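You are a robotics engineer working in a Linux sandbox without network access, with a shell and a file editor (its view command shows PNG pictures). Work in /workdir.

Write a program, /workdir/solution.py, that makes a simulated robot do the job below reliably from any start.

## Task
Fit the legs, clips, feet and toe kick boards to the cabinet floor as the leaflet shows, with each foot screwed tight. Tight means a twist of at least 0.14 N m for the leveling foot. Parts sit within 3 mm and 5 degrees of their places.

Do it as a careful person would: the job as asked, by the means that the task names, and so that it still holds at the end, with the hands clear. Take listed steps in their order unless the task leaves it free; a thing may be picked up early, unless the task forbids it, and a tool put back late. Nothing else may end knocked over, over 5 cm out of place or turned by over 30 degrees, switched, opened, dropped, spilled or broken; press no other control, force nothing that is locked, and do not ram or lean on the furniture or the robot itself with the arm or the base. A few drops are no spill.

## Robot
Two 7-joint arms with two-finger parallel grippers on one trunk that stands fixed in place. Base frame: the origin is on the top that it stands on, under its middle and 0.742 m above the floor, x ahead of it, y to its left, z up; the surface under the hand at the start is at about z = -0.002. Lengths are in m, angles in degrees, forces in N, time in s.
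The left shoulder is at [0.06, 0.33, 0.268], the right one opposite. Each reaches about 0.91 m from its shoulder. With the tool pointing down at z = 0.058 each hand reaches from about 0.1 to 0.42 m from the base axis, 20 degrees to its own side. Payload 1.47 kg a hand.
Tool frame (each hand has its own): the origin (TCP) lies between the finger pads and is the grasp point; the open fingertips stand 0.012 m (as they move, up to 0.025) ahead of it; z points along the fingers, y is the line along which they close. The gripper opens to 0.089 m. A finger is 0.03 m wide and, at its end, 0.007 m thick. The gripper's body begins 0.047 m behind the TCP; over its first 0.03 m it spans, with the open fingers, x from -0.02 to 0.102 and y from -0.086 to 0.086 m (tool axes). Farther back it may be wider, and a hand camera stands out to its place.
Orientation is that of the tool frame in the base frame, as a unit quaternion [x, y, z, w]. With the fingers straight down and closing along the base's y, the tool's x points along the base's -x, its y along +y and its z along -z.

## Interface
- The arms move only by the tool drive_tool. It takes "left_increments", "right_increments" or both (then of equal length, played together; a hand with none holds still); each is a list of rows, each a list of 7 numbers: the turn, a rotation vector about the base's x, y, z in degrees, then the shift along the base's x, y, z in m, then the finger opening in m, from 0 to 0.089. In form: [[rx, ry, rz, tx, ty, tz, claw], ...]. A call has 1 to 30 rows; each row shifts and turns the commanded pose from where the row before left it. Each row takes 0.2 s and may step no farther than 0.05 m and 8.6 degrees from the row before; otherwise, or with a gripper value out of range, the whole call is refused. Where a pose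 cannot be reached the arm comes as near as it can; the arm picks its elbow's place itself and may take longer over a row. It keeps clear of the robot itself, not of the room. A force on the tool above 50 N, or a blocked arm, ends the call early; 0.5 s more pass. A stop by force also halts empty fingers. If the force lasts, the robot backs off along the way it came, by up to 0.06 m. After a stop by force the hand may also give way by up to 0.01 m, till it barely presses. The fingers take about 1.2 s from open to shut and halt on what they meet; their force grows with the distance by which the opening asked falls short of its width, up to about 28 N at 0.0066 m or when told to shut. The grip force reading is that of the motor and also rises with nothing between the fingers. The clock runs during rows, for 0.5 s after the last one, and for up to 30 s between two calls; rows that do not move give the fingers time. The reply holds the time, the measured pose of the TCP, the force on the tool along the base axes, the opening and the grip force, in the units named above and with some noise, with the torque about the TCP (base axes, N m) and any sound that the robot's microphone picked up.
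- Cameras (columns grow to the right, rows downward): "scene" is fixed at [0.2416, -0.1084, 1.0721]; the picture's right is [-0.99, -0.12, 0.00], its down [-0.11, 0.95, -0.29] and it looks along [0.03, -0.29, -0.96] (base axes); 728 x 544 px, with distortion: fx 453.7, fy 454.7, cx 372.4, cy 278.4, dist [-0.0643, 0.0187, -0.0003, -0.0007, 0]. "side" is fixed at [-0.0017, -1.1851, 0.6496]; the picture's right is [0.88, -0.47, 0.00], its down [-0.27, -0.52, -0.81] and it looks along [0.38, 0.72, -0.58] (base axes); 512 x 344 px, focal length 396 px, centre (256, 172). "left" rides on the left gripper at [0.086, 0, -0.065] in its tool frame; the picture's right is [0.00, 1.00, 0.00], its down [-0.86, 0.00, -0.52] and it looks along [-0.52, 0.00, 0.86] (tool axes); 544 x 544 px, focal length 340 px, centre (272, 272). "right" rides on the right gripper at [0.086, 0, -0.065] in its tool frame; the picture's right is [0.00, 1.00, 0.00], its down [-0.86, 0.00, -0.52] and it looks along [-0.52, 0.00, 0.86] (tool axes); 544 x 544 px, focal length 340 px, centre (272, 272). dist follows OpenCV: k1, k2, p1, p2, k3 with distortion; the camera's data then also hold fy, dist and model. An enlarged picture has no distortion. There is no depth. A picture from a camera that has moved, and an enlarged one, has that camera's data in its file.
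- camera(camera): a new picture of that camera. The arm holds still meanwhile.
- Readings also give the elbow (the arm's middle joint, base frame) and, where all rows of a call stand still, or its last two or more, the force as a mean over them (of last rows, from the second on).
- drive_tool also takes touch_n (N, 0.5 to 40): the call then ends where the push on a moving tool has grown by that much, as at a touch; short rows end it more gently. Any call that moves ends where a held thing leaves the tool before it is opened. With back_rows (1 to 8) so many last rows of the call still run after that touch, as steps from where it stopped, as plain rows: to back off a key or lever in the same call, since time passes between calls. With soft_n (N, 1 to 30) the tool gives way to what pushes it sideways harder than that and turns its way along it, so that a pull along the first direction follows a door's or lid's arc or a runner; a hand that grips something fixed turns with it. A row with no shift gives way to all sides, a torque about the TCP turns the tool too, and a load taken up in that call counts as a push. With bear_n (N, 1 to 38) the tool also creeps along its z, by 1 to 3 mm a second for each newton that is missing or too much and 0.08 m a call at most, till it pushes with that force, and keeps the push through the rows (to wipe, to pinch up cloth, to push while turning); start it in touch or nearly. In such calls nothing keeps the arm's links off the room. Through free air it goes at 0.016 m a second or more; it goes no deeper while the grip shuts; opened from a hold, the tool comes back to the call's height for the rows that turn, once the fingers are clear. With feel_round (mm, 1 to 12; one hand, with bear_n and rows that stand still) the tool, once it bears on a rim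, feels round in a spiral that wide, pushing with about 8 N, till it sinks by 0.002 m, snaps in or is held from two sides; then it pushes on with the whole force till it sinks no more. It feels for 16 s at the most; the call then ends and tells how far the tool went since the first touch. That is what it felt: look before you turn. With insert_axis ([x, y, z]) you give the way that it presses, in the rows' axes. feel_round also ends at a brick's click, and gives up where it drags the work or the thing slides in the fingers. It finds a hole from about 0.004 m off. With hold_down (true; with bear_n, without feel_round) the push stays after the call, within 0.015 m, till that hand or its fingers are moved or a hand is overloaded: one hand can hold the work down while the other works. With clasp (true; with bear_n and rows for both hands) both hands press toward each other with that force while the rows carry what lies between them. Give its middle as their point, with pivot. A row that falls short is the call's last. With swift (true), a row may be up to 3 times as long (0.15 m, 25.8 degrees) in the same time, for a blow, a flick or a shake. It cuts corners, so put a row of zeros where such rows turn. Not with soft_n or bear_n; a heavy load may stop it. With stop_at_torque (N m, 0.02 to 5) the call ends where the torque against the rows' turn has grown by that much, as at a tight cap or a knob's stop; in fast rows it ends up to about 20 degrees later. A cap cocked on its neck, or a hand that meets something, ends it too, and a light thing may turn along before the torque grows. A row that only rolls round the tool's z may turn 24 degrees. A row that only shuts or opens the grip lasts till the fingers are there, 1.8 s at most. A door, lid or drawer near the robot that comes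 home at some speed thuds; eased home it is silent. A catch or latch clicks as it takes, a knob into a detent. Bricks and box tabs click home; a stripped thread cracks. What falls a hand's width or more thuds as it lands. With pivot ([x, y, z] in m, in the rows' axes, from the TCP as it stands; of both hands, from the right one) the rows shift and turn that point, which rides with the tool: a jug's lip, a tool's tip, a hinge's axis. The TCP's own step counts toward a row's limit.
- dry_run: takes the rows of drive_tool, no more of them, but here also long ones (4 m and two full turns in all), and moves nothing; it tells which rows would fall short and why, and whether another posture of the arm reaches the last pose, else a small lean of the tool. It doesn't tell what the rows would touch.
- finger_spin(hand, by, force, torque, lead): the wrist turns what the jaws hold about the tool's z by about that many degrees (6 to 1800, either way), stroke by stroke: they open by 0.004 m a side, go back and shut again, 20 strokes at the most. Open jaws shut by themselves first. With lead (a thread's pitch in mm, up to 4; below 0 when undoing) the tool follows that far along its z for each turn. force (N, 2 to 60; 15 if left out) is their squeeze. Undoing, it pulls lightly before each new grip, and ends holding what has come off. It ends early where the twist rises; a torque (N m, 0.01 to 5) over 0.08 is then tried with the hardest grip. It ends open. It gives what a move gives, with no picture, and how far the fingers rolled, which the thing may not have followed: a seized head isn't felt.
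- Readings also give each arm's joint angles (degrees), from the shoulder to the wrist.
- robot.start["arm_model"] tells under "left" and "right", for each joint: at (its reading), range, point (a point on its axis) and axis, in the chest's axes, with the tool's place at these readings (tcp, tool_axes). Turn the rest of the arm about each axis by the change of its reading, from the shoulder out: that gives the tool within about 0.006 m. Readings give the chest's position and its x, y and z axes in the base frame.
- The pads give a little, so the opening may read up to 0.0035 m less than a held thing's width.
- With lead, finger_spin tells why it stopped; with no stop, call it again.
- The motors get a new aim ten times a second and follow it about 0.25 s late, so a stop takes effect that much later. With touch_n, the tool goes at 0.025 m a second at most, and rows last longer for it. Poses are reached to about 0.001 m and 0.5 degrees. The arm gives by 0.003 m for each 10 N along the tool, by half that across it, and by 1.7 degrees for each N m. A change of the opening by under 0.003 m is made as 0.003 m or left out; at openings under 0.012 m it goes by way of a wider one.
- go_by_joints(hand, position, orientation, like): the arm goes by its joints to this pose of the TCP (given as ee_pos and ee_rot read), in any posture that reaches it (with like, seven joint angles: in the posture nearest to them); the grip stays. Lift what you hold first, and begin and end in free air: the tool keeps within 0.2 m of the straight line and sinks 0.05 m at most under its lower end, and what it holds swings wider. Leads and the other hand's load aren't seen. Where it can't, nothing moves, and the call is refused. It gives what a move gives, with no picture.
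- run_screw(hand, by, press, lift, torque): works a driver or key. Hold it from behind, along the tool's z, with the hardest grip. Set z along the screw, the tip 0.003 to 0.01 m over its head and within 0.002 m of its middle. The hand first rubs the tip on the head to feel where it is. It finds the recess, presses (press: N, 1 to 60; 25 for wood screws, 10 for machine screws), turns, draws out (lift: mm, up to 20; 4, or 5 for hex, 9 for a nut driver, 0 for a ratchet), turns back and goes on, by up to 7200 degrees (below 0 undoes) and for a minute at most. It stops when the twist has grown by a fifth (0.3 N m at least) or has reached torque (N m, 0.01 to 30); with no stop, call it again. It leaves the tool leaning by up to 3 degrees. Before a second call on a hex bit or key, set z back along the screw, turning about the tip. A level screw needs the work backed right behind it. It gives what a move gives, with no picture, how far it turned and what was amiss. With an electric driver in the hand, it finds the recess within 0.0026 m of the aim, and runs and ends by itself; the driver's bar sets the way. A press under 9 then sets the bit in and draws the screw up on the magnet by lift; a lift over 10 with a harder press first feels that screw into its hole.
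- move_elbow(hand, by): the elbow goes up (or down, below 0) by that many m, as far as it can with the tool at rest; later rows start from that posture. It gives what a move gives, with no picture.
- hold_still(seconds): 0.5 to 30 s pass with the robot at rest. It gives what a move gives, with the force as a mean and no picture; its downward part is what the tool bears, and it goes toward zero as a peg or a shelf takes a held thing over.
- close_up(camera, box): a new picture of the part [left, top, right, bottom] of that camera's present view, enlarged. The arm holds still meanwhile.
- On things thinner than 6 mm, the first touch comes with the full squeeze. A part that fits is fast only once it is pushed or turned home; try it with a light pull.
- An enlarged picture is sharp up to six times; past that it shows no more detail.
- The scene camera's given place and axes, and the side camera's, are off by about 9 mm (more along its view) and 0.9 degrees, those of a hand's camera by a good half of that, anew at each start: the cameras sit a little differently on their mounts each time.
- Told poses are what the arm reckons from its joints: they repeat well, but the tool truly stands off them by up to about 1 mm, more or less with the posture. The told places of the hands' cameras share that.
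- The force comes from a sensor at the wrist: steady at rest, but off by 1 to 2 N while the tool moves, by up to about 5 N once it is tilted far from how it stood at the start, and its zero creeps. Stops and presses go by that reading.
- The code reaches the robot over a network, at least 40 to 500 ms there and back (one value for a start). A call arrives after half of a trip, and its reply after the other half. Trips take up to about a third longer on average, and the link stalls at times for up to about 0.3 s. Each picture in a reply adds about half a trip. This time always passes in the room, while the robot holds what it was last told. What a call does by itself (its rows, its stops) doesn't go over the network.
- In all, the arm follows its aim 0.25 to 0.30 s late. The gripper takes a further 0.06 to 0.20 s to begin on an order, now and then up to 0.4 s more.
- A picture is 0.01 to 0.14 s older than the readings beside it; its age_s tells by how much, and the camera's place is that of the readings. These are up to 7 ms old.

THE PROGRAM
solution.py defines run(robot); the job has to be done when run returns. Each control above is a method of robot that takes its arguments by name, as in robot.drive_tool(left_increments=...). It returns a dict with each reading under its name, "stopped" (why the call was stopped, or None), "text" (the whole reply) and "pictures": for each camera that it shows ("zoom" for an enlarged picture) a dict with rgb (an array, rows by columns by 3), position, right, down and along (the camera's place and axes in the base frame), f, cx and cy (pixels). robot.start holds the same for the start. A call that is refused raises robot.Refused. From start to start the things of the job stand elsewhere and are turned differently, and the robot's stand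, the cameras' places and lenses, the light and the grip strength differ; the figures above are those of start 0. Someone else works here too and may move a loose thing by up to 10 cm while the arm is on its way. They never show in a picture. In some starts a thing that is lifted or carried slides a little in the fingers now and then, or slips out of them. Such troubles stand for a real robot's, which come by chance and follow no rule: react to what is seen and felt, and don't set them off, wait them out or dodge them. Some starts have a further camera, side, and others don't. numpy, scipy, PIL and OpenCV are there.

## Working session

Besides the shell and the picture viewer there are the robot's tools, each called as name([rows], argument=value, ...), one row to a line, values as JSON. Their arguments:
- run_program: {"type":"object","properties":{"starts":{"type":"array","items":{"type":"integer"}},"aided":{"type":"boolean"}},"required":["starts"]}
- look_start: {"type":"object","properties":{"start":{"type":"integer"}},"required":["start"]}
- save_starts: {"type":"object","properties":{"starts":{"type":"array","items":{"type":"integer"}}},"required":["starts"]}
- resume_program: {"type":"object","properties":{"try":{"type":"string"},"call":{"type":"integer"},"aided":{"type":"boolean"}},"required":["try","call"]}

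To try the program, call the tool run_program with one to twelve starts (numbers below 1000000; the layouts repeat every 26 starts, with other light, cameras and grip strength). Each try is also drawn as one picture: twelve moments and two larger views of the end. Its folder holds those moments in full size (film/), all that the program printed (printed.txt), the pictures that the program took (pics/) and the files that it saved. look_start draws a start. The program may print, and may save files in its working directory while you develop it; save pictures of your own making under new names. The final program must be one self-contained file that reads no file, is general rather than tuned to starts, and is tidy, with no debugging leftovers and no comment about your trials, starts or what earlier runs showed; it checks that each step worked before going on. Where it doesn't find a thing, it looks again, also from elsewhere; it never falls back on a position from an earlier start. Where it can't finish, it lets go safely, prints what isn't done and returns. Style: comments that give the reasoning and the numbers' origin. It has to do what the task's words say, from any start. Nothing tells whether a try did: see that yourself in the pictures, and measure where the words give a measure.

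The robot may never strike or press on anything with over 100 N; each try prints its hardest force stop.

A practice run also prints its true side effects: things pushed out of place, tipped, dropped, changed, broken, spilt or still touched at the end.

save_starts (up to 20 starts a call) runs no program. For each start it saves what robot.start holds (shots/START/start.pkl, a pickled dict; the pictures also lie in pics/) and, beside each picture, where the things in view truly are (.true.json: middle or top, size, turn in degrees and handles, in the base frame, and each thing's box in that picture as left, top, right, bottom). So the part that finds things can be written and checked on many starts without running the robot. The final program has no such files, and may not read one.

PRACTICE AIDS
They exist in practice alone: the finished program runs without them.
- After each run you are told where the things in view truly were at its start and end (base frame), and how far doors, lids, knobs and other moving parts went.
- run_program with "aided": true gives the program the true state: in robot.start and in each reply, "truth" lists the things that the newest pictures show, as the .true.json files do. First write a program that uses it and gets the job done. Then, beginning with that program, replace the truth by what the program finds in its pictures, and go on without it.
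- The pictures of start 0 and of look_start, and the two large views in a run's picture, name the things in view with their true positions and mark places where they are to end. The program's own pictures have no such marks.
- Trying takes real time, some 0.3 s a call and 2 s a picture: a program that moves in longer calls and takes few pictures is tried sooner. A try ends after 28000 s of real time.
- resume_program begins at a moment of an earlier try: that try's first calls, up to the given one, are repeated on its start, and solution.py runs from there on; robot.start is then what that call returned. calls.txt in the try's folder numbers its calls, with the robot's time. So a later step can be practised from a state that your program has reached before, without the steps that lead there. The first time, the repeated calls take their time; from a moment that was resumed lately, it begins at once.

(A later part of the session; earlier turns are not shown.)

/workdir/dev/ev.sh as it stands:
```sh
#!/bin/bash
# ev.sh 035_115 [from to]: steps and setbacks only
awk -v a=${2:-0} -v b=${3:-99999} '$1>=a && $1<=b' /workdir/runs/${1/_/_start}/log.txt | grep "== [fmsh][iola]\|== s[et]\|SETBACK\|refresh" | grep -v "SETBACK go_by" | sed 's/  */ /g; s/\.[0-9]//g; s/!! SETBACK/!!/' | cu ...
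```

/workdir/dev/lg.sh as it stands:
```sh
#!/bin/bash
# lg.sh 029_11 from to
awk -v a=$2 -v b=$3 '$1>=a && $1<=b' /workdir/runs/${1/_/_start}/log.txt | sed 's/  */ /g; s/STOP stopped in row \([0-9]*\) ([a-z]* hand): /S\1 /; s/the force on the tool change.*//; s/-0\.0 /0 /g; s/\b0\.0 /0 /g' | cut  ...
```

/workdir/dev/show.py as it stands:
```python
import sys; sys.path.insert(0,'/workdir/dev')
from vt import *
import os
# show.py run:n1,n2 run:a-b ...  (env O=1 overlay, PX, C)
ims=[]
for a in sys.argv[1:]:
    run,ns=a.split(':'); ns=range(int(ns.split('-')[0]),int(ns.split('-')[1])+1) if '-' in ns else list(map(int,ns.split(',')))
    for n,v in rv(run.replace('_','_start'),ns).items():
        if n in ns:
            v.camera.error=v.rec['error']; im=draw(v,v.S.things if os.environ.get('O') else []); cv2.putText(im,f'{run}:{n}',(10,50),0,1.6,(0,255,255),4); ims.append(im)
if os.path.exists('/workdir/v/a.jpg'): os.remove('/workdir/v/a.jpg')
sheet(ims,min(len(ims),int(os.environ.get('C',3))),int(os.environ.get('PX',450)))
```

run_program(starts=[279,280,281,282,283,284,285,286,287,288])

```text
start 279: the program ran to its end; ended at 1449 s after 678 calls; force stops 0; side effects: none; picture: runs/046_start279/film.png
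truly, at the start (base frame, m): cabinet floor middle [0.249, -0.262, 0.011], turned -96.0 degrees; cabinet leg middle [0.253, 0.04, 0.034], turned -25.0 degrees; toe kick clip middle [0.102, -0.672, -0.002], turned 19.0 degrees; cabinet leg middle [0.093, -0.222, 0.034], turned 129.0 degrees; toe kick clip middle [0.18, -0.644, -0.002], turned -2.0 degrees; cabinet leg middle [0.095, -0.165, 0.034], turned -27.0 degrees; toe kick clip middle [0.317, -0.657, -0.002], turned 99.0 degrees; cabinet leg middle [0.272, 0.131, 0.034], turned -39.0 degrees; toe kick clip middle [0.19, -0.727, -0.002], turned -98.0 degrees; toe kick board middle [0.394, 0.045, 0.036], turned -96.0 degrees; toe kick board middle [0.042, -0.462, 0.036], turned 169.0 degrees; leveling foot middle [0.004, -0.65, 0.009], turned -135.0 degrees; leveling foot middle [0.015, -0.554, 0.009], turned -174.0 degrees; leveling foot middle [0.243, -0.636, 0.009], turned 85.0 degrees; leveling foot middle [0.337, -0.564, 0.014], turned -91.0 degrees; leaflet middle [0.524, -0.073, 0.124], turned 84.0 degrees
truly, at the end (base frame, m): cabinet floor middle [0.282, -0.243, 0.011], turned -95.0 degrees; cabinet leg middle [0.342, -0.158, 0.055], turned -6.0 degrees; toe kick clip middle [0.352, -0.159, 0.037], turned 84.0 degrees; cabinet leg middle [0.222, -0.329, 0.055], turned 175.0 degrees; toe kick clip middle [0.211, -0.328, 0.037], turned -94.0 degrees; cabinet leg middle [0.326, -0.338, 0.055], turned 174.0 degrees; toe kick clip middle [0.228, -0.148, 0.037], turned -94.0 degrees; cabinet leg middle [0.238, -0.149, 0.055], turned -4.0 degrees; toe kick clip middle [0.336, -0.339, 0.037], turned 84.0 degrees; toe kick board middle [0.188, -0.237, 0.054], turned -95.0 degrees; toe kick board middle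 [0.375, -0.251, 0.054], turned 85.0 degrees; leveling foot middle [0.238, -0.149, 0.094], turned 34.0 degrees; leveling foot middle [0.326, -0.338, 0.094], turned -5.0 degrees; leveling foot middle [0.222, -0.329, 0.094], turned 28.0 degrees; leveling foot middle [0.342, -0.158, 0.094], turned 3.0 degrees; foot holder middle [0.229, -0.563, 0.004], turned -91.0 degrees
All parts are fitted.

start 280: the program ran to its end; ended at 1556 s after 739 calls; force stops 0; side effects: none; picture: runs/046_start280/film.png
truly, at the start (base frame, m): cabinet floor middle [0.33, -0.058, 0.013], turned -91.0 degrees; cabinet leg middle [0.124, 0.198, 0.036], turned 84.0 degrees; toe kick clip middle [0.147, -0.451, 0.0], turned -128.0 degrees; cabinet leg middle [0.165, 0.135, 0.036], turned -150.0 degrees; toe kick clip middle [0.244, -0.433, 0.0], turned 16.0 degrees; cabinet leg middle [0.41, 0.327, 0.036], turned 92.0 degrees; toe kick clip middle [0.087, -0.076, 0.0], turned -99.0 degrees; cabinet leg middle [0.288, 0.372, 0.036], turned 174.0 degrees; toe kick clip middle [0.399, -0.501, 0.0], turned 20.0 degrees; toe kick board middle [0.3, 0.196, 0.043], turned 175.0 degrees; toe kick board middle [0.255, -0.239, 0.043], turned -7.0 degrees; leveling foot middle [0.018, -0.222, 0.011], turned 19.0 degrees; leveling foot middle [0.231, -0.526, 0.011], turned 122.0 degrees; leveling foot middle [0.346, -0.416, 0.011], turned 158.0 degrees; leveling foot middle [0.337, -0.294, 0.015], turned 2.0 degrees; leaflet middle [0.555, -0.316, 0.126], turned -91.0 degrees
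truly, at the end (base frame, m): cabinet floor middle [0.33, -0.056, 0.013], turned -91.0 degrees; cabinet leg middle [0.279, 0.034, 0.057], turned -1.0 degrees; toe kick clip middle [0.267, -0.146, 0.039], turned -90.0 degrees; cabinet leg middle [0.381, -0.147, 0.057], turned -91.0 degrees; toe kick clip middle [0.268, 0.034, 0.04], turned -90.0 degrees; cabinet leg middle [0.277, -0.146, 0.057], turned 0.0 degrees; toe kick clip middle [0.392, -0.147, 0.04], turned 89.0 degrees; cabinet leg middle [0.383, 0.033, 0.057], turned -91.0 degrees; toe kick clip middle [0.393, 0.033, 0.04], turned 89.0 degrees; toe kick board middle [0.236, -0.056, 0.056], turned -90.0 degrees; toe kick board middle [0.424, -0.057, 0.056], turned 90.0 degrees; leveling foot middle [0.381, -0.147, 0.096], turned 0.0 degrees; leveling foot middle [0.277, -0.146, 0.096], turned 26.0 degrees; leveling foot middle [0.279, 0.034, 0.096], turned -133.0 degrees; leveling foot middle [0.383, 0.033, 0.096], turned -102.0 degrees
All parts are fitted.

start 281: the program ran to its end; ended at 1391 s after 651 calls; force stops 0; side effects: none; picture: runs/046_start281/film.png
truly, at the start (base frame, m): cabinet floor middle [0.277, -0.322, 0.019], turned -7.0 degrees; cabinet leg middle [0.042, -0.224, 0.042], turned 176.0 degrees; toe kick clip middle [0.097, -0.796, 0.006], turned -23.0 degrees; cabinet leg middle [0.277, -0.089, 0.042], turned -31.0 degrees; toe kick clip middle [0.189, -0.776, 0.006], turned -14.0 degrees; cabinet leg middle [0.097, -0.082, 0.042], turned -97.0 degrees; toe kick clip middle [0.305, -0.798, 0.006], turned 27.0 degrees; cabinet leg middle [0.346, -0.072, 0.042], turned 34.0 degrees; toe kick clip middle [0.386, -0.758, 0.006], turned -4.0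 degrees; toe kick board middle [0.236, 0.059, 0.044], turned 32.0 degrees; toe kick board middle [0.296, -0.527, 0.049], turned -6.0 degrees; leveling foot middle [0.046, -0.497, 0.017], turned -153.0 degrees; leveling foot middle [0.212, -0.617, 0.014], turned -119.0 degrees; leveling foot middle [0.099, -0.577, 0.017], turned -53.0 degrees; leveling foot middle [0.385, -0.622, 0.014], turned -7.0 degrees; leaflet middle [0.564, -0.169, 0.132], turned 88.0 degrees
truly, at the end (base frame, m): cabinet floor middle [0.312, -0.34, 0.019], turned -8.0 degrees; cabinet leg middle [0.216, -0.38, 0.063], turned -9.0 degrees; toe kick clip middle [0.411, -0.29, 0.045], turned 172.0 degrees; cabinet leg middle [0.23, -0.277, 0.063], turned 81.0 degrees; toe kick clip middle [0.231, -0.266, 0.045], turned 172.0 degrees; cabinet leg middle [0.395, -0.404, 0.063], turned -10.0 degrees; toe kick clip middle [0.393, -0.414, 0.045], turned -9.0 degrees; cabinet leg middle [0.409, -0.3, 0.063], turned 172.0 degrees; toe kick clip middle [0.214, -0.39, 0.045], turned -9.0 degrees; toe kick board middle [0.325, -0.248, 0.062], turned 173.0 degrees; toe kick board middle [0.298, -0.433, 0.062], turned -8.0 degrees; leveling foot middle [0.395, -0.404, 0.102], turned 88.0 degrees; leveling foot middle [0.409, -0.3, 0.114], turned 73.0 degrees; leveling foot middle [0.216, -0.38, 0.102], turned -67.0 degrees; leveling foot middle [0.23, -0.277, 0.102], turned 77.0 degrees; foot holder middle [0.293, -0.659, 0.012], turned -92.0 degrees
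Not fitted: foot (1 of them).

start 282: the program ran to its end; ended at 1220 s after 583 calls; force stops 0; side effects: none; picture: runs/046_start282/film.png
truly, at the start (base frame, m): cabinet floor middle [0.274, -0.116, 0.01], turned -165.0 degrees; cabinet leg middle [0.254, 0.224, 0.033], turned -99.0 degrees; toe kick clip middle [0.113, -0.468, -0.002], turned -147.0 degrees; cabinet leg middle [0.454, 0.018, 0.033], turned -40.0 degrees; toe kick clip middle [0.352, -0.49, -0.002], turned 43.0 degrees; cabinet leg middle [0.322, 0.21, 0.033], turned 116.0 degrees; toe kick clip middle [0.371, -0.591, -0.002], turned -67.0 degrees; cabinet leg middle [0.072, -0.083, 0.033], turned 82.0 degrees; toe kick clip middle [0.26, -0.498, -0.002], turned 22.0 degrees; toe kick board middle [0.321, 0.088, 0.041], turned -174.0 degrees; toe kick board middle [0.368, -0.291, 0.041], turned 0.0 degrees; leveling foot middle [0.184, -0.405, 0.008], turned 168.0 degrees; leveling foot middle [0.286, -0.585, 0.008], turned 24.0 degrees; leveling foot middle [0.476, -0.492, 0.008], turned -34.0 degrees; leveling foot middle [0.476, -0.373, 0.013], turned -80.0 degrees; leaflet middle [0.583, 0.098, 0.123], turned 95.0 degrees
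truly, at the end (base frame, m): cabinet floor middle [0.275, -0.115, 0.01], turned -165.0 degrees; cabinet leg middle [0.375, -0.143, 0.054], turned -165.0 degrees; toe kick clip middle [0.204, -0.199, 0.037], turned 13.0 degrees; cabinet leg middle [0.175, -0.088, 0.054], turned -166.0 degrees; toe kick clip middle [0.346, -0.032, 0.037], turned -166.0 degrees; cabinet leg middle [0.349, -0.042, 0.054], turned 104.0 degrees; toe kick clip middle [0.172, -0.078, 0.037], turned -166.0 degrees; cabinet leg middle [0.202, -0.189, 0.054], turned -167.0 degrees; toe kick clip middle [0.378, -0.153, 0.037], turned 14.0 degrees; toe kick board middle [0.252, -0.025, 0.054], turned -165.0 degrees; toe kick board middle [0.298, -0.208, 0.054], turned 14.0 degrees; leveling foot middle [0.375, -0.143, 0.094], turned -94.0 degrees; leveling foot middle [0.202, -0.189, 0.094], turned 123.0 degrees; leveling foot middle [0.175, -0.088, 0.094], turned 50.0 degrees; leveling foot middle [0.349, -0.042, 0.094], turned -87.0 degrees; short brown tile middle [0.181, 0.524, -0.004], turned -88.0 degrees
All parts are fitted.

start 283: the program ran to its end; ended at 1223 s after 622 calls; force stops 0; side effects: none; picture: runs/046_start283/film.png
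truly, at the start (base frame, m): cabinet floor middle [0.302, -0.267, 0.018], turned -97.0 degrees; cabinet leg middle [0.139, -0.055, 0.041], turned 38.0 degrees; toe kick clip middle [0.052, -0.677, 0.005], turned 59.0 degrees; cabinet leg middle [0.128, -0.152, 0.041], turned -114.0 degrees; toe kick clip middle [0.147, -0.617, 0.005], turned 75.0 degrees; cabinet leg middle [0.255, 0.011, 0.041], turned 178.0 degrees; toe kick clip middle [0.346, -0.714, 0.005], turned -7.0 degrees; cabinet leg middle [0.34, -0.005, 0.041], turned 41.0 degrees; toe kick clip middle [0.246, -0.63, 0.005], turned 59.0 degrees; toe kick board middle [0.313, -0.082, 0.048], turned 166.0 degrees; toe kick board middle [0.217, -0.464, 0.048], turned -6.0 degrees; leveling foot middle [0.101, -0.53, 0.02], turned -97.0 degrees; leveling foot middle [0.017, -0.584, 0.016], turned 110.0 degrees; leveling foot middle [0.361, -0.624, 0.02], turned 174.0 degrees; leveling foot middle [0.278, -0.73, 0.016], turned 95.0 degrees; leaflet middle [0.567, -0.089, 0.131], turned 84.0 degrees
truly, at the end (base frame, m): cabinet floor middle [0.301, -0.265, 0.018], turned -99.0 degrees; cabinet leg middle [0.236, -0.347, 0.062], turned -99.0 degrees; toe kick clip middle [0.35, -0.364, 0.044], turned 81.0 degrees; cabinet leg middle [0.339, -0.362, 0.062], turned -9.0 degrees; toe kick clip middle [0.252, -0.167, 0.044], turned -98.0 degrees; cabinet leg middle [0.366, -0.184, 0.062], turned 171.0 degrees; toe kick clip middle [0.225, -0.345, 0.044], turned -99.0 degrees; cabinet leg middle [0.262, -0.169, 0.062], turned 82.0 degrees; toe kick clip middle [0.376, -0.186, 0.044], turned 81.0 degrees; toe kick board middle [0.208, -0.253, 0.061], turned -99.0 degrees; toe kick board middle [0.394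, -0.279, 0.061], turned 82.0 degrees; leveling foot middle [0.262, -0.169, 0.101], turned -163.0 degrees; leveling foot middle [0.339, -0.362, 0.101], turned 109.0 degrees; leveling foot middle [0.366, -0.184, 0.101], turned -157.0 degrees; leveling foot middle [0.236, -0.347, 0.101], turned 81.0 degrees; foot holder middle [0.262, -0.558, 0.011], turned -96.0 degrees
All parts are fitted.

start 284: the program ran to its end; ended at 1314 s after 608 calls; force stops 0; side effects: none; picture: runs/046_start284/film.png
truly, at the start (base frame, m): cabinet floor middle [0.292, -0.318, 0.019], turned 94.0 degrees; cabinet leg middle [0.224, 0.026, 0.042], turned -141.0 degrees; toe kick clip middle [-0.003, -0.688, 0.007], turned 152.0 degrees; cabinet leg middle [0.361, 0.106, 0.042], turned 68.0 degrees; toe kick clip middle [0.268, -0.689, 0.007], turned -22.0 degrees; cabinet leg middle [0.156, -0.014, 0.042], turned -166.0 degrees; toe kick clip middle [0.094, -0.564, 0.007], turned 3.0 degrees; cabinet leg middle [0.328, 0.009, 0.042], turned 169.0 degrees; toe kick clip middle [0.354, -0.78, 0.007], turned 60.0 degrees; toe kick board middle [0.29, -0.115, 0.05], turned 170.0 degrees; toe kick board middle [0.282, -0.496, 0.05], turned -6.0 degrees; leveling foot middle [0.236, -0.601, 0.022], turned -103.0 degrees; leveling foot middle [0.23, -0.771, 0.017], turned -57.0 degrees; leveling foot middle [0.009, -0.504, 0.017], turned 2.0 degrees; leveling foot middle [0.325, -0.57, 0.014], turned -153.0 degrees; leaflet middle [0.571, -0.13, 0.132], turned 84.0 degrees
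truly, at the end (base frame, m): cabinet floor middle [0.326, -0.309, 0.019], turned 95.0 degrees; cabinet leg middle [0.266, -0.224, 0.063], turned -86.0 degrees; toe kick clip middle [0.256, -0.224, 0.046], turned -86.0 degrees; cabinet leg middle [0.37, -0.215, 0.063], turned 94.0 degrees; toe kick clip middle [0.396, -0.394, 0.046], turned 94.0 degrees; cabinet leg middle [0.281, -0.403, 0.063], turned -176.0 degrees; toe kick clip middle [0.381, -0.214, 0.046], turned 94.0 degrees; cabinet leg middle [0.385, -0.394, 0.063], turned -176.0 degrees; toe kick clip middle [0.271, -0.404, 0.046], turned -86.0 degrees; toe kick board middle [0.232, -0.317, 0.063], turned -85.0 degrees; toe kick board middle [0.42, -0.301, 0.063], turned 95.0 degrees; leveling foot middle [0.385, -0.394, 0.102], turned 91.0 degrees; leveling foot middle [0.281, -0.403, 0.102], turned 31.0 degrees; leveling foot middle [0.37, -0.215, 0.102], turned -117.0 degrees; leveling foot middle [0.266, -0.224, 0.102], turned -33.0 degrees; foot holder middle [0.271, -0.603, 0.013], turned -96.0 degrees
All parts are fitted.

start 285: the program ran to its end; ended at 1607 s after 701 calls; force stops 0; side effects: none; picture: runs/046_start285/film.png
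truly, at the start (base frame, m): cabinet floor middle [0.301, -0.181, 0.013], turned -101.0 degrees; cabinet leg middle [0.093, -0.064, 0.036], turned 132.0 degrees; toe kick clip middle [0.064, -0.603, 0.001], turned 89.0 degrees; cabinet leg middle [0.087, 0.17, 0.036], turned -65.0 degrees; toe kick clip middle [0.015, -0.475, 0.001], turned -169.0 degrees; cabinet leg middle [0.339, 0.128, 0.036], turned 32.0 degrees; toe kick clip middle [0.159, -0.633, 0.001], turned -9.0 degrees; cabinet leg middle [0.422, -0.009, 0.036], turned 129.0 degrees; toe kick clip middle [0.357, -0.643, 0.001], turned 30.0 degrees; toe kick board middle [0.284, 0.241, 0.039], turned -3.0 degrees; toe kick board middle [0.247, -0.428, 0.039], turned -5.0 degrees; leveling foot middle [0.27, -0.597, 0.011], turned 132.0 degrees; leveling foot middle [0.035, -0.132, 0.011], turned 19.0 degrees; leveling foot middle [0.292, -0.509, 0.016], turned -92.0 degrees; leveling foot middle [0.364, -0.512, 0.016], turned -92.0 degrees; leaflet middle [0.561, -0.003, 0.126], turned 85.0 degrees
truly, at the end (base frame, m): cabinet floor middle [0.303, -0.181, 0.013], turned -101.0 degrees; cabinet leg middle [0.234, -0.259, 0.057], turned -102.0 degrees; toe kick clip middle [0.224, -0.257, 0.04], turned -101.0 degrees; cabinet leg middle [0.268, -0.083, 0.057], turned -11.0 degrees; toe kick clip middle [0.347, -0.281, 0.04], turned 79.0 degrees; cabinet leg middle [0.337, -0.279, 0.057], turned 79.0 degrees; toe kick clip middle [0.258, -0.081, 0.04], turned -101.0 degrees; cabinet leg middle [0.371, -0.102, 0.057], turned 169.0 degrees; toe kick clip middle [0.382, -0.104, 0.04], turned 79.0 degrees; toe kick board middle [0.21, -0.163, 0.057], turned -101.0 degrees; toe kick board middle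 [0.396, -0.199, 0.057], turned 79.0 degrees; leveling foot middle [0.371, -0.102, 0.096], turned 38.0 degrees; leveling foot middle [0.268, -0.083, 0.096], turned -139.0 degrees; leveling foot middle [0.234, -0.259, 0.096], turned 142.0 degrees; leveling foot middle [0.337, -0.279, 0.096], turned 42.0 degrees
All parts are fitted.

start 286: the program ran to its end; ended at 1207 s after 571 calls; force stops 0; side effects: none; picture: runs/046_start286/film.png
truly, at the start (base frame, m): cabinet floor middle [0.32, -0.337, 0.01], turned -90.0 degrees; cabinet leg middle [0.086, -0.201, 0.033], turned 29.0 degrees; toe kick clip middle [0.363, -0.825, -0.003], turned -104.0 degrees; cabinet leg middle [0.314, -0.07, 0.033], turned -90.0 degrees; toe kick clip middle [0.144, -0.527, -0.003], turned 143.0 degrees; cabinet leg middle [0.297, 0.017, 0.033], turned 16.0 degrees; toe kick clip middle [0.259, -0.791, -0.003], turned -30.0 degrees; cabinet leg middle [0.156, -0.091, 0.033], turned 37.0 degrees; toe kick clip middle [0.454, -0.785, -0.003], turned -35.0 degrees; toe kick board middle [0.328, -0.154, 0.04], turned -176.0 degrees; toe kick board middle [0.339, -0.53, 0.04], turned 3.0 degrees; leveling foot middle [0.197, -0.609, 0.012], turned -153.0 degrees; leveling foot middle [0.104, -0.663, 0.008], turned 11.0 degrees; leveling foot middle [0.233, -0.709, 0.008], turned -85.0 degrees; leveling foot middle [0.366, -0.72, 0.008], turned -25.0 degrees; leaflet middle [0.588, -0.132, 0.123], turned 91.0 degrees
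truly, at the end (base frame, m): cabinet floor middle [0.328, -0.335, 0.01], turned -89.0 degrees; cabinet leg middle [0.38, -0.244, 0.054], turned -89.0 degrees; toe kick clip middle [0.39, -0.244, 0.037], turned 91.0 degrees; cabinet leg middle [0.276, -0.246, 0.054], turned -89.0 degrees; toe kick clip middle [0.267, -0.425, 0.036], turned -90.0 degrees; cabinet leg middle [0.278, -0.425, 0.054], turned 90.0 degrees; toe kick clip middle [0.392, -0.424, 0.037], turned 90.0 degrees; cabinet leg middle [0.382, -0.424, 0.054], turned 0.0 degrees; toe kick clip middle [0.265, -0.246, 0.036], turned -89.0 degrees; toe kick board middle [0.235, -0.336, 0.053], turned -89.0 degrees; toe kick board middle [0.424, -0.334, 0.053], turned 91.0 degrees; leveling foot middle [0.276, -0.246, 0.093], turned 97.0 degrees; leveling foot middle [0.38, -0.244, 0.093], turned 98.0 degrees; leveling foot middle [0.278, -0.425, 0.093], turned 1.0 degrees; leveling foot middle [0.382, -0.424, 0.093], turned -30.0 degrees
All parts are fitted.

start 287: the program ran to its end; ended at 1405 s after 671 calls; force stops 0; side effects: none; picture: runs/046_start287/film.png
truly, at the start (base frame, m): cabinet floor middle [0.274, -0.309, 0.02], turned -3.0 degrees; cabinet leg middle [0.302, 0.004, 0.043], turned -173.0 degrees; toe kick clip middle [0.263, -0.684, 0.007], turned 4.0 degrees; cabinet leg middle [0.102, 0.011, 0.043], turned -59.0 degrees; toe kick clip middle [0.493, -0.669, 0.007], turned -75.0 degrees; cabinet leg middle [0.054, -0.211, 0.043], turned 177.0 degrees; toe kick clip middle [0.198, -0.651, 0.007], turned 11.0 degrees; cabinet leg middle [0.465, -0.252, 0.043], turned 105.0 degrees; toe kick clip middle [0.189, -0.767, 0.007], turned -50.0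 degrees; toe kick board middle [0.272, -0.137, 0.05], turned -172.0 degrees; toe kick board middle [0.373, -0.493, 0.05], turned 14.0 degrees; leveling foot middle [0.505, -0.607, 0.015], turned -108.0 degrees; leveling foot middle [0.195, -0.501, 0.018], turned 165.0 degrees; leveling foot middle [0.355, -0.658, 0.018], turned 85.0 degrees; leveling foot middle [0.451, -0.744, 0.018], turned 77.0 degrees; leaflet middle [0.583, -0.062, 0.133], turned 96.0 degrees
truly, at the end (base frame, m): cabinet floor middle [0.305, -0.316, 0.02], turned -5.0 degrees; cabinet leg middle [0.219, -0.257, 0.064], turned -5.0 degrees; toe kick clip middle [0.4, -0.26, 0.046], turned 175.0 degrees; cabinet leg middle [0.211, -0.361, 0.064], turned 174.0 degrees; toe kick clip middle [0.21, -0.371, 0.046], turned -6.0 degrees; cabinet leg middle [0.391, -0.375, 0.064], turned -96.0 degrees; toe kick clip middle [0.22, -0.246, 0.046], turned 175.0 degrees; cabinet leg middle [0.399, -0.271, 0.064], turned 175.0 degrees; toe kick clip middle [0.39, -0.385, 0.046], turned -6.0 degrees; toe kick board middle [0.312, -0.222, 0.063], turned 175.0 degrees; toe kick board middle [0.297, -0.41, 0.063], turned -4.0 degrees; leveling foot middle [0.399, -0.271, 0.103], turned 79.0 degrees; leveling foot middle [0.219, -0.257, 0.103], turned 22.0 degrees; leveling foot middle [0.211, -0.361, 0.103], turned 30.0 degrees; leveling foot middle [0.391, -0.375, 0.103], turned 67.0 degrees
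All parts are fitted.

start 288: the program ran to its end; ended at 1544 s after 647 calls; force stops 0; side effects: none; picture: runs/046_start288/film.png
truly, at the start (base frame, m): cabinet floor middle [0.369, -0.144, 0.013], turned -88.0 degrees; cabinet leg middle [0.155, 0.224, 0.036], turned -50.0 degrees; toe kick clip middle [0.357, -0.544, 0.001], turned -15.0 degrees; cabinet leg middle [0.087, 0.058, 0.036], turned 39.0 degrees; toe kick clip middle [0.195, -0.341, 0.001], turned 5.0 degrees; cabinet leg middle [0.351, 0.222, 0.036], turned -164.0 degrees; toe kick clip middle [0.449, -0.585, 0.001], turned 111.0 degrees; cabinet leg middle [0.438, 0.213, 0.036], turned 113.0 degrees; toe kick clip middle [0.5, -0.494, 0.001], turned 11.0 degrees; toe kick board middle [0.333, 0.09, 0.044], turned 170.0 degrees; toe kick board middle [0.371, -0.312, 0.044], turned 5.0 degrees; leveling foot middle [0.214, -0.55, 0.011], turned -36.0 degrees; leveling foot middle [0.187, -0.109, 0.011], turned -137.0 degrees; leveling foot middle [0.412, -0.367, 0.015], turned 5.0 degrees; leveling foot middle [0.494, -0.41, 0.016], turned -84.0 degrees; leaflet middle [0.584, 0.102, 0.126], turned 95.0 degrees
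truly, at the end (base frame, m): cabinet floor middle [0.37, -0.144, 0.013], turned -88.0 degrees; cabinet leg middle [0.315, -0.056, 0.057], turned -88.0 degrees; toe kick clip middle [0.436, -0.232, 0.04], turned 92.0 degrees; cabinet leg middle [0.321, -0.236, 0.057], turned 92.0 degrees; toe kick clip middle [0.305, -0.056, 0.04], turned -88.0 degrees; cabinet leg middle [0.42, -0.052, 0.057], turned -88.0 degrees; toe kick clip middle [0.43, -0.052, 0.04], turned 91.0 degrees; cabinet leg middle [0.426, -0.232, 0.057], turned 2.0 degrees; toe kick clip middle [0.311, -0.236, 0.04], turned -88.0 degrees; toe kick board middle [0.277, -0.148, 0.057], turned -88.0 degrees; toe kick board middle [0.465, -0.141, 0.057], turned 92.0 degrees; leveling foot middle [0.42, -0.052, 0.096], turned 142.0 degrees; leveling foot middle [0.321, -0.236, 0.096], turned -4.0 degrees; leveling foot middle [0.315, -0.056, 0.096], turned -109.0 degrees; leveling foot middle [0.426, -0.232, 0.096], turned -87.0 degrees; short brown tile middle [0.176, 0.524, -0.001], turned -88.0 degrees
All parts are fitted.
```

```bash
cd /workdir && for n in 279 280 281 282 283 284 285 286 287 288; do echo "# $n"; dev/ev.sh 046_$n | grep -A1 '!!' | grep -v '^--' | cut -c1-150; done; dev/ev.sh 046_281 | grep -n -i "foot\|!!" | cut -c1-170
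```

```text
# 279
169 !! the right arm has no clear way
169 == set_down right [90 -112 -8|0 t0]
303 !! a clip is not where it was
316 refresh 4 views; gone clip[118 -681 -8|0 t0] new clip[168 -646 -8|-3 t0]
# 280
258 !! no clip can be found and reached
270 refresh 4 views; gone new
477 !! a foot is not where it was
490 refresh 4 views; gone foot[346 -416 -5|11 t0] new foot[270 -411 29|-168 t0]
597 !! the hand has no room at the foot
597 == set_down right [277 -480 16|45 t90]
# 281
452 !! the hand met something on its way down
464 refresh 4 views; gone new
468 !! the hand met something on its way down
480 refresh 4 views; gone new
484 !! the hand met something on its way down
496 refresh 4 views; gone new
502 !! a foot is not where it was
515 refresh 4 views; gone new
# 282
# 283
# 284
# 285
234 !! a clip slipped out of the fingers
247 refresh 4 views; gone new clip[230 -166 11|5 t0]
257 !! the hand has no room at the clip
257 == set_down right [139 99 -6|0 t0]
329 !! a foot is not where it was
344 refresh 4 views; gone foot[35 -131 -6|11 t0] new foot[74 -87 29|180 t0]
# 286
# 287
155 !! a leg slipped out of the fingers
168 refresh 4 views; gone new leg[177 -20 15|-43 t90]
344 !! a foot slipped out of the fingers
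357 refresh 4 views; gone new foot[287 -471 0|11 t0]
# 288
18:264 == fit_part right foot[46 -496 -0|11 t0] g1 [-90 52 86|0 t0]
20:284 == finish right foot[394 -403 94|172 t0] g0 [-90 52 86|0 t0]
21:328 == fit_part right foot[99 -576 -0|11 t0] g0 [90 52 86|0 t0]
23:346 == finish right foot[215 -379 94|172 t0] g0 [90 52 86|0 t0]
24:412 == move_aside right foot[209 -630 3|74 t51] g26 [76 -581 3|0 t51]
26:429 == fit_part right foot[76 -581 3|0 t51] g3 [-90 -52 86|0 t0]
28:448 == finish right foot[408 -299 90|172 t0] g0 [-90 -52 86|0 t0]
29:452 !! the hand met something on its way down
31:464 == finish right foot[408 -300 96|172 t0] g0 [-90 -52 86|0 t0]
32:468 !! the hand met something on its way down
34:480 == finish right foot[408 -300 96|172 t0] g0 [-90 -52 86|0 t0]
35:484 !! the hand met something on its way down
37:496 == move_aside right foot[385 -636 3|90 t51] g17 [336 -781 3|0 t51]
38:502 !! a foot is not where it was
40:515 == move_aside right foot[385 -636 3|88 t51] g17 [336 -781 3|0 t51]
42:532 == fit_part right foot[336 -781 3|180 t51] g4 [90 -52 86|0 t0]
44:550 == finish right foot[230 -277 97|172 t0] g0 [90 -52 86|0 t0]
```

```bash
cd /workdir && dev/lg.sh 046_281 440 454 | cut -c1-190; dev/lg.sh 046_281 464 469 | cut -c1-190 | grep -v confirm; O=1 PX=520 C=3 python3 dev/show.py 046_281:451,457,460 
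```

```text
440 hold m0.61 slid 0.1 step -0.1 0 0 0 
440 confirm cabinet floor True m0.81 step -0.4 0.8 0 0 0 0.1 
441 r d20(0.1 -0.7 0.8 -95.4) to5 [409.8 -291.0 178.4|-97.8 t30.3] F 0.5 -0.4 -0.8 T-0.05 w43.2 
442 hold m0.57 slid 0.1 step -0.1 0 0 0 
442 confirm cabinet floor True m0.81 step 0.1 0 0 0 0 0 
442 == set_in right [408.3 -299.4 85.8|-97.6 t0.0]
443 r d5(0.1 -0.3 0.7 -22.2) to5 [409.1 -291.0 155.8|-97.8 t29.8] F 0.3 -0.5 -0.4 T-0.03 w43.2 
444 r d17(0 0.4 0.7 -16.6) to8 [410.1 -290.4 141.9|-97.7 t30.3] F -0.6 -0.6 4.8 T-0.07 w43.2 
445 r d1(0 0 0 1.3) [409.7 -290.5 142.0|-97.6 t30.1] F 0.7 -0.9 2.8 T-0.08 w43.2 
446 r d1(0 0 0 0.0) [409.7 -290.6 140.8|-97.6 t30.2] F 0.5 -0.8 -0.2 T-0.05 w59.2 
447 r d6(0 0 0 133.3) [409.2 -290.8 273.9|-97.6 t30.2] F 0.4 -0.7 -0.4 T-0.04 w59.2 
448 confirm cabinet floor True m0.82 step 0.1 -0.3 0 0 0 0 
448 confirm foot True m0.44 step 0 0.1 4.1 0 0 -90.0 
448 == finish right foot[408.5 -299.6 90.0|172.4 t0.0] g0 [-90.0 -52.3 86.0|0 t0.0]
449 r go [408.9 -299.9 277.8|-22.6 t0.2] F 0.5 -0.3 0 T-0.01 w59.2 
451 confirm cabinet floor True m0.76 step -0.2 -0.4 0 0 0 0 
451 confirm foot True m0.50 step -0.3 0 5.2 0 0 0 
452 r d24(0 -0.9 -0.1 -116.4) to5 [409.1 -299.7 195.8|-22.7 t0.5] F 0 0.1 0.5 T0.00 w59.2 S19 
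452 !! SETBACK the hand met something on its way down
453 r go [409.3 -444.7 297.0|-89.7 t20.1] F 0.8 0 0.2 T0.03 w59.2 
464 refresh 4 views; gone new
464 == finish right foot[408.5 -300.1 96.2|172.4 t0.0] g0 [-90.0 -52.3 86.0|0 t0.0]
465 r go [408.3 -300.8 283.9|-22.5 t0.1] F 0.5 0.4 -0.1 T0.00 w59.6 
468 r d25(-0.3 -0.1 0.8 -122.6) to5 [409.1 -300.6 191.7|-23.0 t0.3] F 0.3 -0.4 -0.2 T-0.01 w59.2 S21 
468 !! SETBACK the hand met something on its way down
469 r go [410.0 -445.8 297.2|-90.0 t19.9] F 0.6 0.3 0.1 T0.03 w59.2 
```

View /workdir/v/a.jpg

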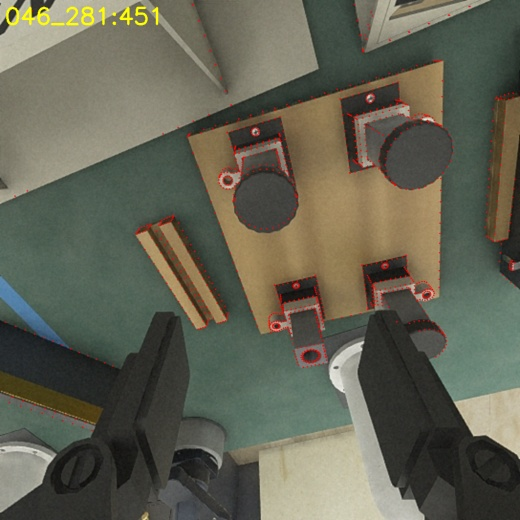

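```bash
cd /workdir && grep -E "^ (452|468|484) " runs/046_start281/log.txt | cut -c1-250; grep -E "^(452|453|468)\b" runs/046_start281/calls.txt | cut -c1-400; grep "leaflet \[" runs/046_start281/log.txt; cat src/20_arm.py
```

```text
 452  954.6    r d24(-0.0 -0.9 -0.1 -116.4) to5 [409.1 -299.7 195.8|-22.7 t0.5] F 0.0 0.1 0.5 T0.00 w59.2 STOP stopped in row 19 (right hand): the force on the tool change
 452  954.6 !! SETBACK the hand met something on its way down
 468  984.9    r d25(-0.3 -0.1 0.8 -122.6) to5 [409.1 -300.6 191.7|-23.0 t0.3] F 0.3 -0.4 -0.2 T-0.01 w59.2 STOP stopped in row 21 (right hand): the force on the tool change
 468  984.9 !! SETBACK the hand met something on its way down
 484 1015.5    r d25(-0.0 -0.4 0.9 -122.2) to5 [407.7 -300.4 181.6|-22.6 t0.1] F 0.5 -0.2 0.2 T-0.01 w59.2 STOP stopped in row 23 (right hand): the force on the tool change
 484 1015.5 !! SETBACK the hand met something on its way down
452 954.6 s drive_tool
453 957.4 s go_by_joints
468 984.9 s drive_tool
  85  126.4    leaflet [586.2 291.5 -0.2|-92.3 t0.0]
  85  126.4    leaflet [545.1 -628.7 -0.2|-92.3 t0.0]
  85  126.4    leaflet [568.9 -85.0 -0.2|87.6 t0.0]
# ---------------------------------------------------------------- the robot's build

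# From each joint to the next, the last to the TCP; the joints turn about z and y by turns.
# These and the ranges (less a few degrees) are those of robot.start["arm_model"]. Joint 6 stays
# above zero, though: at -12 the wrist is singular, and the robot carries nothing through there.
LINKS = np.array([[0, 0, 0], [0, 0, 0], [0, 0, 293], [52.5, 0, 0], [-77.5, 0, 342.5],
                  [0, 0, 0], [-76, 0, 247]])
LOWEST = np.array([-172, -112, -172, 0, -172, 2, -172])
HIGHEST = np.array([172, 114, 172, 181, 172, 174, 172])
WIDEST = 89.0


def rod(start, end, radius):
    """Balls (x, y, z, radius) that fill a rod with round ends."""
    count = int(norm(np.subtract(end, start)) / radius + 1.99)
    return np.c_[np.linspace(start, end, count), np.full(count, radius)]


# The shell round each joint's frame, sized from pictures of the arms.
SHELLS = [np.vstack(rods) for rods in (
    [rod((0, 0, -230), (0, 0, 0), 51)],
    [rod((0, 35, 0), (0, 70, 0), 48), rod((0, 70, 37), (0, 70, 110), 48),
     rod((0, 35, 140), (0, 0, 160), 48)],
    [rod((0, 0, -95), (0, 0, -55), 46), rod((26, 0, -27), (52, 0, 0), 46)],
    [rod((0, -70, 0), (-77, -68, 60), 45), rod((-77, -33, 75), (-77, 0, 90), 44),
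     rod((-77, 0, 125), (-77, 0, 190), 44)],
    [rod((0, -35, -140), (0, -70, -110), 32), rod((0, -72, -85), (0, -75, -30), 32),
     rod((0, -60, 0), (0, 20, 0), 43)],
    [rod((-38, 0, 0), (-76, 0, -10), 41), rod((-76, 0, 20), (-76, 0, 110), 41)])]


def fingertip(opening):
    """How far the fingertips stand ahead of the TCP: they swing on 54.7 mm links."""
    return np.sqrt(54.7 ** 2 - (opening / 2 - 9.5) ** 2) - 30


def hand_balls(opening):
    """The gripper as balls in the tool frame, sized from the task's text and from pictures."""
    half, tip = opening / 2, fingertip(opening)
    swing = np.arcsin((half - 9.5) / 54.7) + np.radians(22)
    knuckle = np.array([0, np.sin(swing), np.cos(swing)])
    finger = [rod((-11.5, half + 3.5, tip - 3.5), (11.5, half + 3.5, tip - 3.5), 4)]
    finger += [rod((-9, half + 6.5, tip - back), (9, half + 6.5, tip - back), 7)
               for back in (14, 24, 34)]
    finger += [rod((-6, half + 11, tip - 48), (6, half + 11, tip - 48), 9),
               rod((0, half + 21, tip - 58), (0, 35, -94) + 50 * knuckle, 10),
               rod((0, 35, -94) + 38 * knuckle, (0, 35, -94) + 26 * knuckle, 10)]
    body = [rod((x, -38, -62), (x, 38, -62), 16) for x in (-9, 9)]
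    body += [rod((0, -24, -85), (0, 24, -85), 30), rod((0, -20, -120), (0, 20, -120), 32),
             rod((-36, 0, -92), (-36, 0, -106), 22), rod((0, -44, -162), (0, 44, -162), 14),
             rod((39, 0, -121), (78, 0, -93), 9), rod((26, 0, -66), (62, 0, -74), 19),
             [[95, 0, -81, 24]]]
    return np.vstack([np.vstack(finger), np.vstack(finger) * [1, -1, 1, 1], *body])


def ball_gap(a, a_radii, b, b_radii):
    """The least gap between two sets of balls, for each of several postures."""
    squares = ((a ** 2).sum(2)[:, :, None] + (b ** 2).sum(2)[:, None]
               - 2 * a @ b.transpose(0, 2, 1))
    return (np.sqrt(np.abs(squares)) - a_radii[:, None] - b_radii).min((1, 2))


class Arm:
    """One arm: its kinematics, and what it was last told."""

    def __init__(self, name, side):
        self.name, self.side = name, side
        self.shoulder = np.array([60, 330 * side, 268.0])
        # Both arms are built alike, but the left one reads its roll joints the other way round.
        self.signs = np.array([-side, 1, -side, 1, -side, 1, -side])
        self.parked = np.array([95.0 * side, -20, 0, 115, 0, 85, 0])  # High up, out to its side.
        self.opening = WIDEST
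        self.held = self.grip = None  # What it holds, and how.
        self.refused = []  # Postures to which the robot found no way.

    def read(self, reply):
        def reading(key):
            return np.array(reply[f'{self.name}_{key}'], float)
        self.tool = shift(*1000 * reading('ee_pos'))
        self.tool[:3, :3] = Rotation.from_quat(reading('ee_rot')).as_matrix()
        self.joints = reading('joint angles') * self.signs
        self.force, self.torque = reading('force'), reading('torque')
        self.width = 1000 * float(reading('gripper_width'))

    def frames(self, postures):
        """Postures x 7 poses, one for each joint; the last is the tool's."""
        postures = np.atleast_2d(postures) + [0, 0, 0, 0, 0, 0, 180]
        chain = [shift(*self.shoulder)]
        for j, link in enumerate(LINKS):
            chain.append(chain[-1] @ shift(*link) @ turn('zy'[j % 2], postures[:, j]))
        return np.stack(chain[1:], 1)

    def shells(self, frames, joints=range(6)):
        """Centres and radii of the balls round these joints."""
        centres = [apply(frames[:, j], SHELLS[j][:, :3]) for j in joints]
        return np.concatenate(centres, 1), np.concatenate([SHELLS[j][:, 3] for j in joints])

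    def load(self):
        """The hand and what it holds, as balls in the tool frame."""
        balls = hand_balls(self.width)
        if self.held:
            return np.vstack([balls, self.held.kind.balls(inv(self.grip.tool))])
        return balls

    def balls(self):
        """The whole arm where it stands, as balls."""
        centres, radii = self.shells(self.frames(self.joints))
        hand = hand_balls(self.width)
        return np.vstack([np.c_[centres[0], radii],
                          np.c_[apply(self.tool, hand[:, :3]), hand[:, 3]]])

    def postures(self, tool):
        """All postures that reach a pose. With the last joint set, the rest is closed form."""
        q7 = np.arange(-168, 169, 4.0)
        wrist = tool @ turn('z', -q7 - 180) @ shift(*-LINKS[6])
        reach = wrist[:, :3, 3] - self.shoulder
        upper, lower = LINKS[2] + LINKS[3], LINKS[4]
        with np.errstate(invalid='ignore'):
            bend = np.arccos(((reach ** 2).sum(1) - upper @ upper - lower @ lower)
                             / (2 * norm(upper) * norm(lower)))
            q4 = np.degrees(bend + np.arccos(unit(upper) @ unit(lower)))
            # The line from shoulder to wrist is known in the forearm's frame and in the wrist's;
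            # joints 5 and 6 have to turn the one into the other.
            a = turn('y', -q4)[:, :3, :3] @ upper + lower
            b = np.einsum('nji,nj->ni', wrist[:, :3, :3], reach)
            spread = np.arccos(a[:, 2] / np.hypot(b[:, 0], b[:, 2]))
        found = []
        for flip, over in itertools.product((1, -1), repeat=2):
            q6 = np.degrees(flip * spread - np.arctan2(b[:, 0], b[:, 2]))
            c = np.einsum('nij,nj->ni', turn('y', q6)[:, :3, :3], b)
            q5 = np.degrees(np.arctan2(a[:, 1], a[:, 0]) - np.arctan2(c[:, 1], c[:, 0]))
            rest = wrist @ turn('y', -q6) @ turn('z', -q5) @ turn('y', -q4)
            three = np.degrees([np.arctan2(over * rest[:, 1, 2], over * rest[:, 0, 2]),
                                over * np.arccos(np.clip(rest[:, 2, 2], -1, 1)),
                                np.arctan2(over * rest[:, 2, 1], -over * rest[:, 2, 0])])
            found.append(np.stack([*three, q4, q5, q6, q7], 1))
        found = (np.vstack(found) + 180) % 360 - 180
        return found[((found > LOWEST + 1) & (found < HIGHEST - 1)).all(1)]

    def follow(self, posture, end):
        """The postures on a straight tool move, which drive_tool makes with the least joint
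        motion; None where the arm would lose its way (stretched out, or a joint at its stop)."""
        frames = self.frames(posture)[0]
        start = frames[6]
        step = step_to(start, end)
        count = int(max(norm(step[:3]) / 15, norm(step[3:]) / 10)) + 1
        path = [posture]
        for share in [*np.arange(1, count + 1) / count, 1]:
            axes = np.array([frames[j, :3, 2 - j % 2] for j in range(7)])
            levers = (frames[6, :3, 3] - frames[:, :3, 3]) / 1000
            jacobian = np.c_[np.cross(axes, levers), axes].T
            miss = step_to(frames[6], moved(start, share * step))
            change = np.linalg.pinv(jacobian) @ np.r_[np.degrees(miss[:3] / 1000), miss[3:]]
            path.append(path[-1] + change)
            if np.abs(change).max() > 20 or (np.clip(path[-1], LOWEST, HIGHEST) != path[-1]).any():
                return None
            frames = self.frames(path[-1])[0]
```

View /workdir/runs/046_start281/film.png

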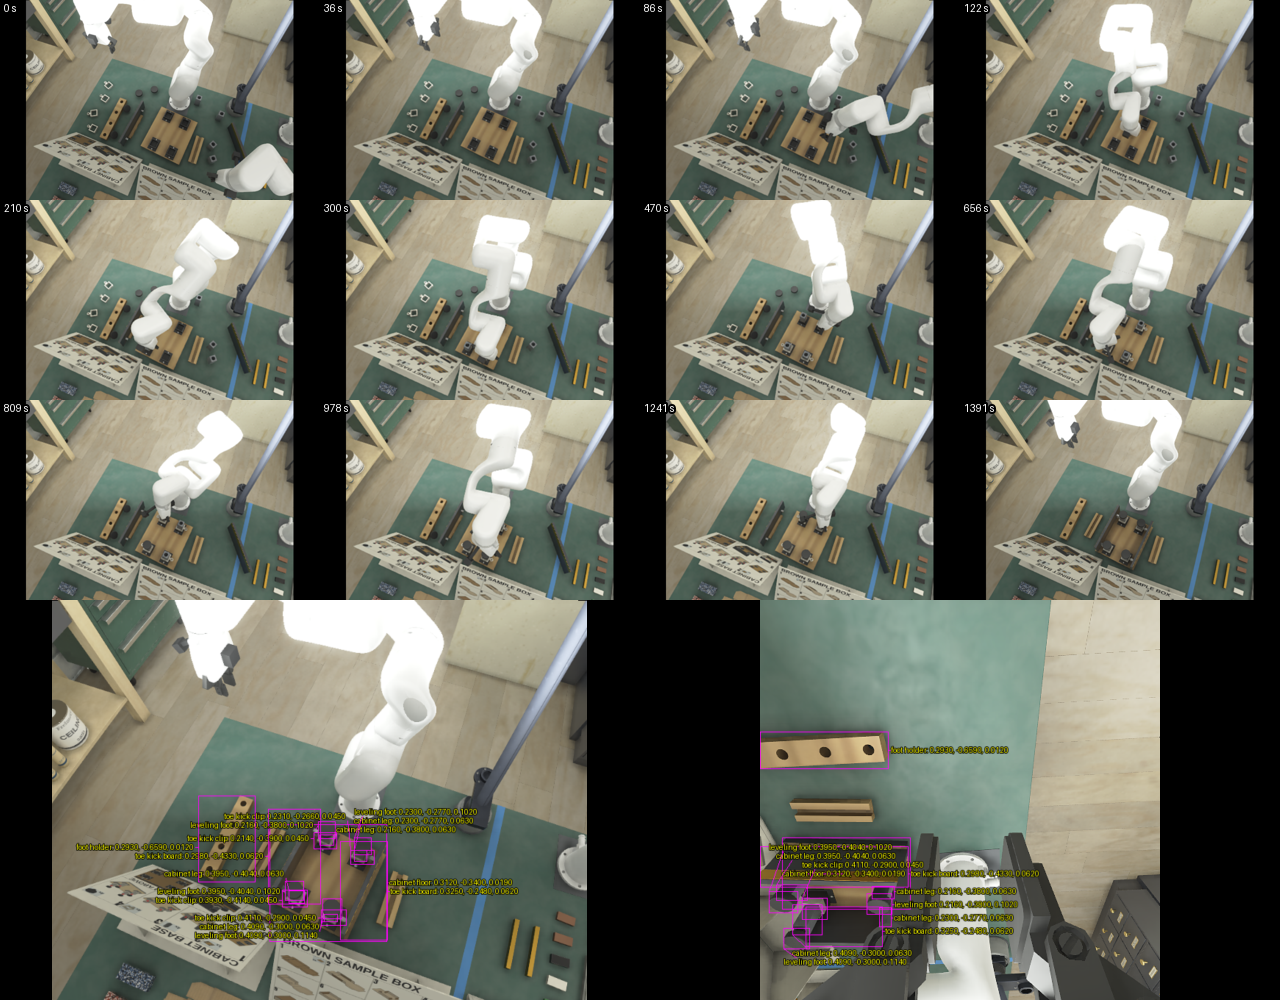

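```bash
cd /workdir && for f in runs/04[1-6]*/log.txt; do n=${f#*start}; n=${n%/*}; echo "$((n%26)) $n $(grep 'leaflet \[' $f | head -4 | sed 's/.*\[\([-0-9]*\)\.[0-9] \([-0-9]*\)\.[0-9] [^|]*|\([-0-9]*\).*/\2,\1,\3/' | sort -n | tr '\n' ' ')"; done | sort -n | awk '{if($1!=p)printf "\n%s:",$1; p=$1; $1=""; printf " |%s",$0}'
```

```text
 | 130 -540,552,-86 -82,537,91 375,530,-88 848,535,91 | 156 -489,601,-86 -32,585,91 428,577,-88 | 260 -489,603,-86 -32,586,91 484,577,91 | 286 -590,604,-86 -132,588,91 328,580,-88
1: | 209 -508,640,-82 -62,582,96 394,533,-83 825,498,-81 | 261 -409,631,-82 36,571,96 495,522,-83 929,486,-82 | 287 -508,643,-82 -62,584,96 395,535,-83 866,497,97
2: | 210 -354,625,-84 103,584,95 561,544,-84 | 262 -356,625,-84 102,584,95 561,544,-84 | 288 -355,626,-84 102,584,95 560,543,-84
3: | 211 -479,632,-84 0,589,92 459,570,-87 | 263 -478,632,-84 1,589,93 460,569,-87
4: | 264 -639,563,-90 -186,577,86 271,605,-93 741,645,87
5: | 265 -626,613,-88 -136,586,91 324,573,-88
6: | 214 -574,631,-84 -116,588,95 342,550,-84 | 266 -574,631,-84 -115,587,95 343,547,-84
7: | 215 -340,613,-85 122,559,97 580,506,-83 | 267 -340,614,-84 122,559,96 579,507,-83
8: | 112 -420,622,-81 32,567,96 489,518,-83 | 268 -421,620,-81 31,566,96 488,517,-83
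9: | 217 | 217 -207,606,-84 244,589,91 705,586,-89 | 269 -208,607,-85 243,591,90 704,586,90
10: | 270 -476,552,-95 -24,586,84 433,631,-95
11: | 219 -277,609,-83 195,566,95 653,526,-84 | 271 -277,610,-83 195,567,95 654,527,-84
12: | 220 -589,623,-83 -105,568,95 352,527,-84 822,498,95 | 272 -589,623,-83 -105,568,95 351,526,-84 822,497,95
13: | 273 -454,628,-83 25,574,96 482,524,-83
14: | 222 -281,607,-84 163,572,92 | 274 -281,607,-84 163,574,92 624,556,-87
15: | 275 -624,558,-93 -171,583,86 287,619,-94 755,667,85
16: | 224 -279,549,-92 199,578,86 658,611,-93 | 276 -279,549,-92 198,579,86 658,612,-93
17: | 225 -582,583,-85 -106,559,93 353,533,-86 | 277 -582,585,-85 -106,560,93 353,534,-86
18: | 226 -230,622,-84 223,572,95 683,535,94 | 278 -230,621,-84 224,570,95 683,533,94
19: | 227 -519,491,-92 -73,525,84 385,574,-95 | 279 -519,490,-93 -73,525,84 385,573,-95
20: | 280 -316,555,-91 151,562,89 611,570,89
21: | 229 -627,545,-92 -167,565,87 292,586,-92 714,618,-91 | 229 -627,545,-92 -167,565,87 292,586,-92 888,676,68 | 281 -628,545,-92 -85,568,87 291,586,-92
22: | 282 -367,630,-84 97,583,94 556,548,-85
23: | 231 -558,523,-97 -88,568,83 368,622,83 | 283 -558,523,-97 -88,569,83 369,622,-96
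24: | 232 -581,542,-94 -130,571,84 288,615,84 | 284 -581,541,-94 -130,570,84 325,619,-95
25: | 233 -472,538,-90 -3,562,85 454,604,-94 | 285 -472,538,-90 -3,562,85 454,604,-94 892,675,68
```

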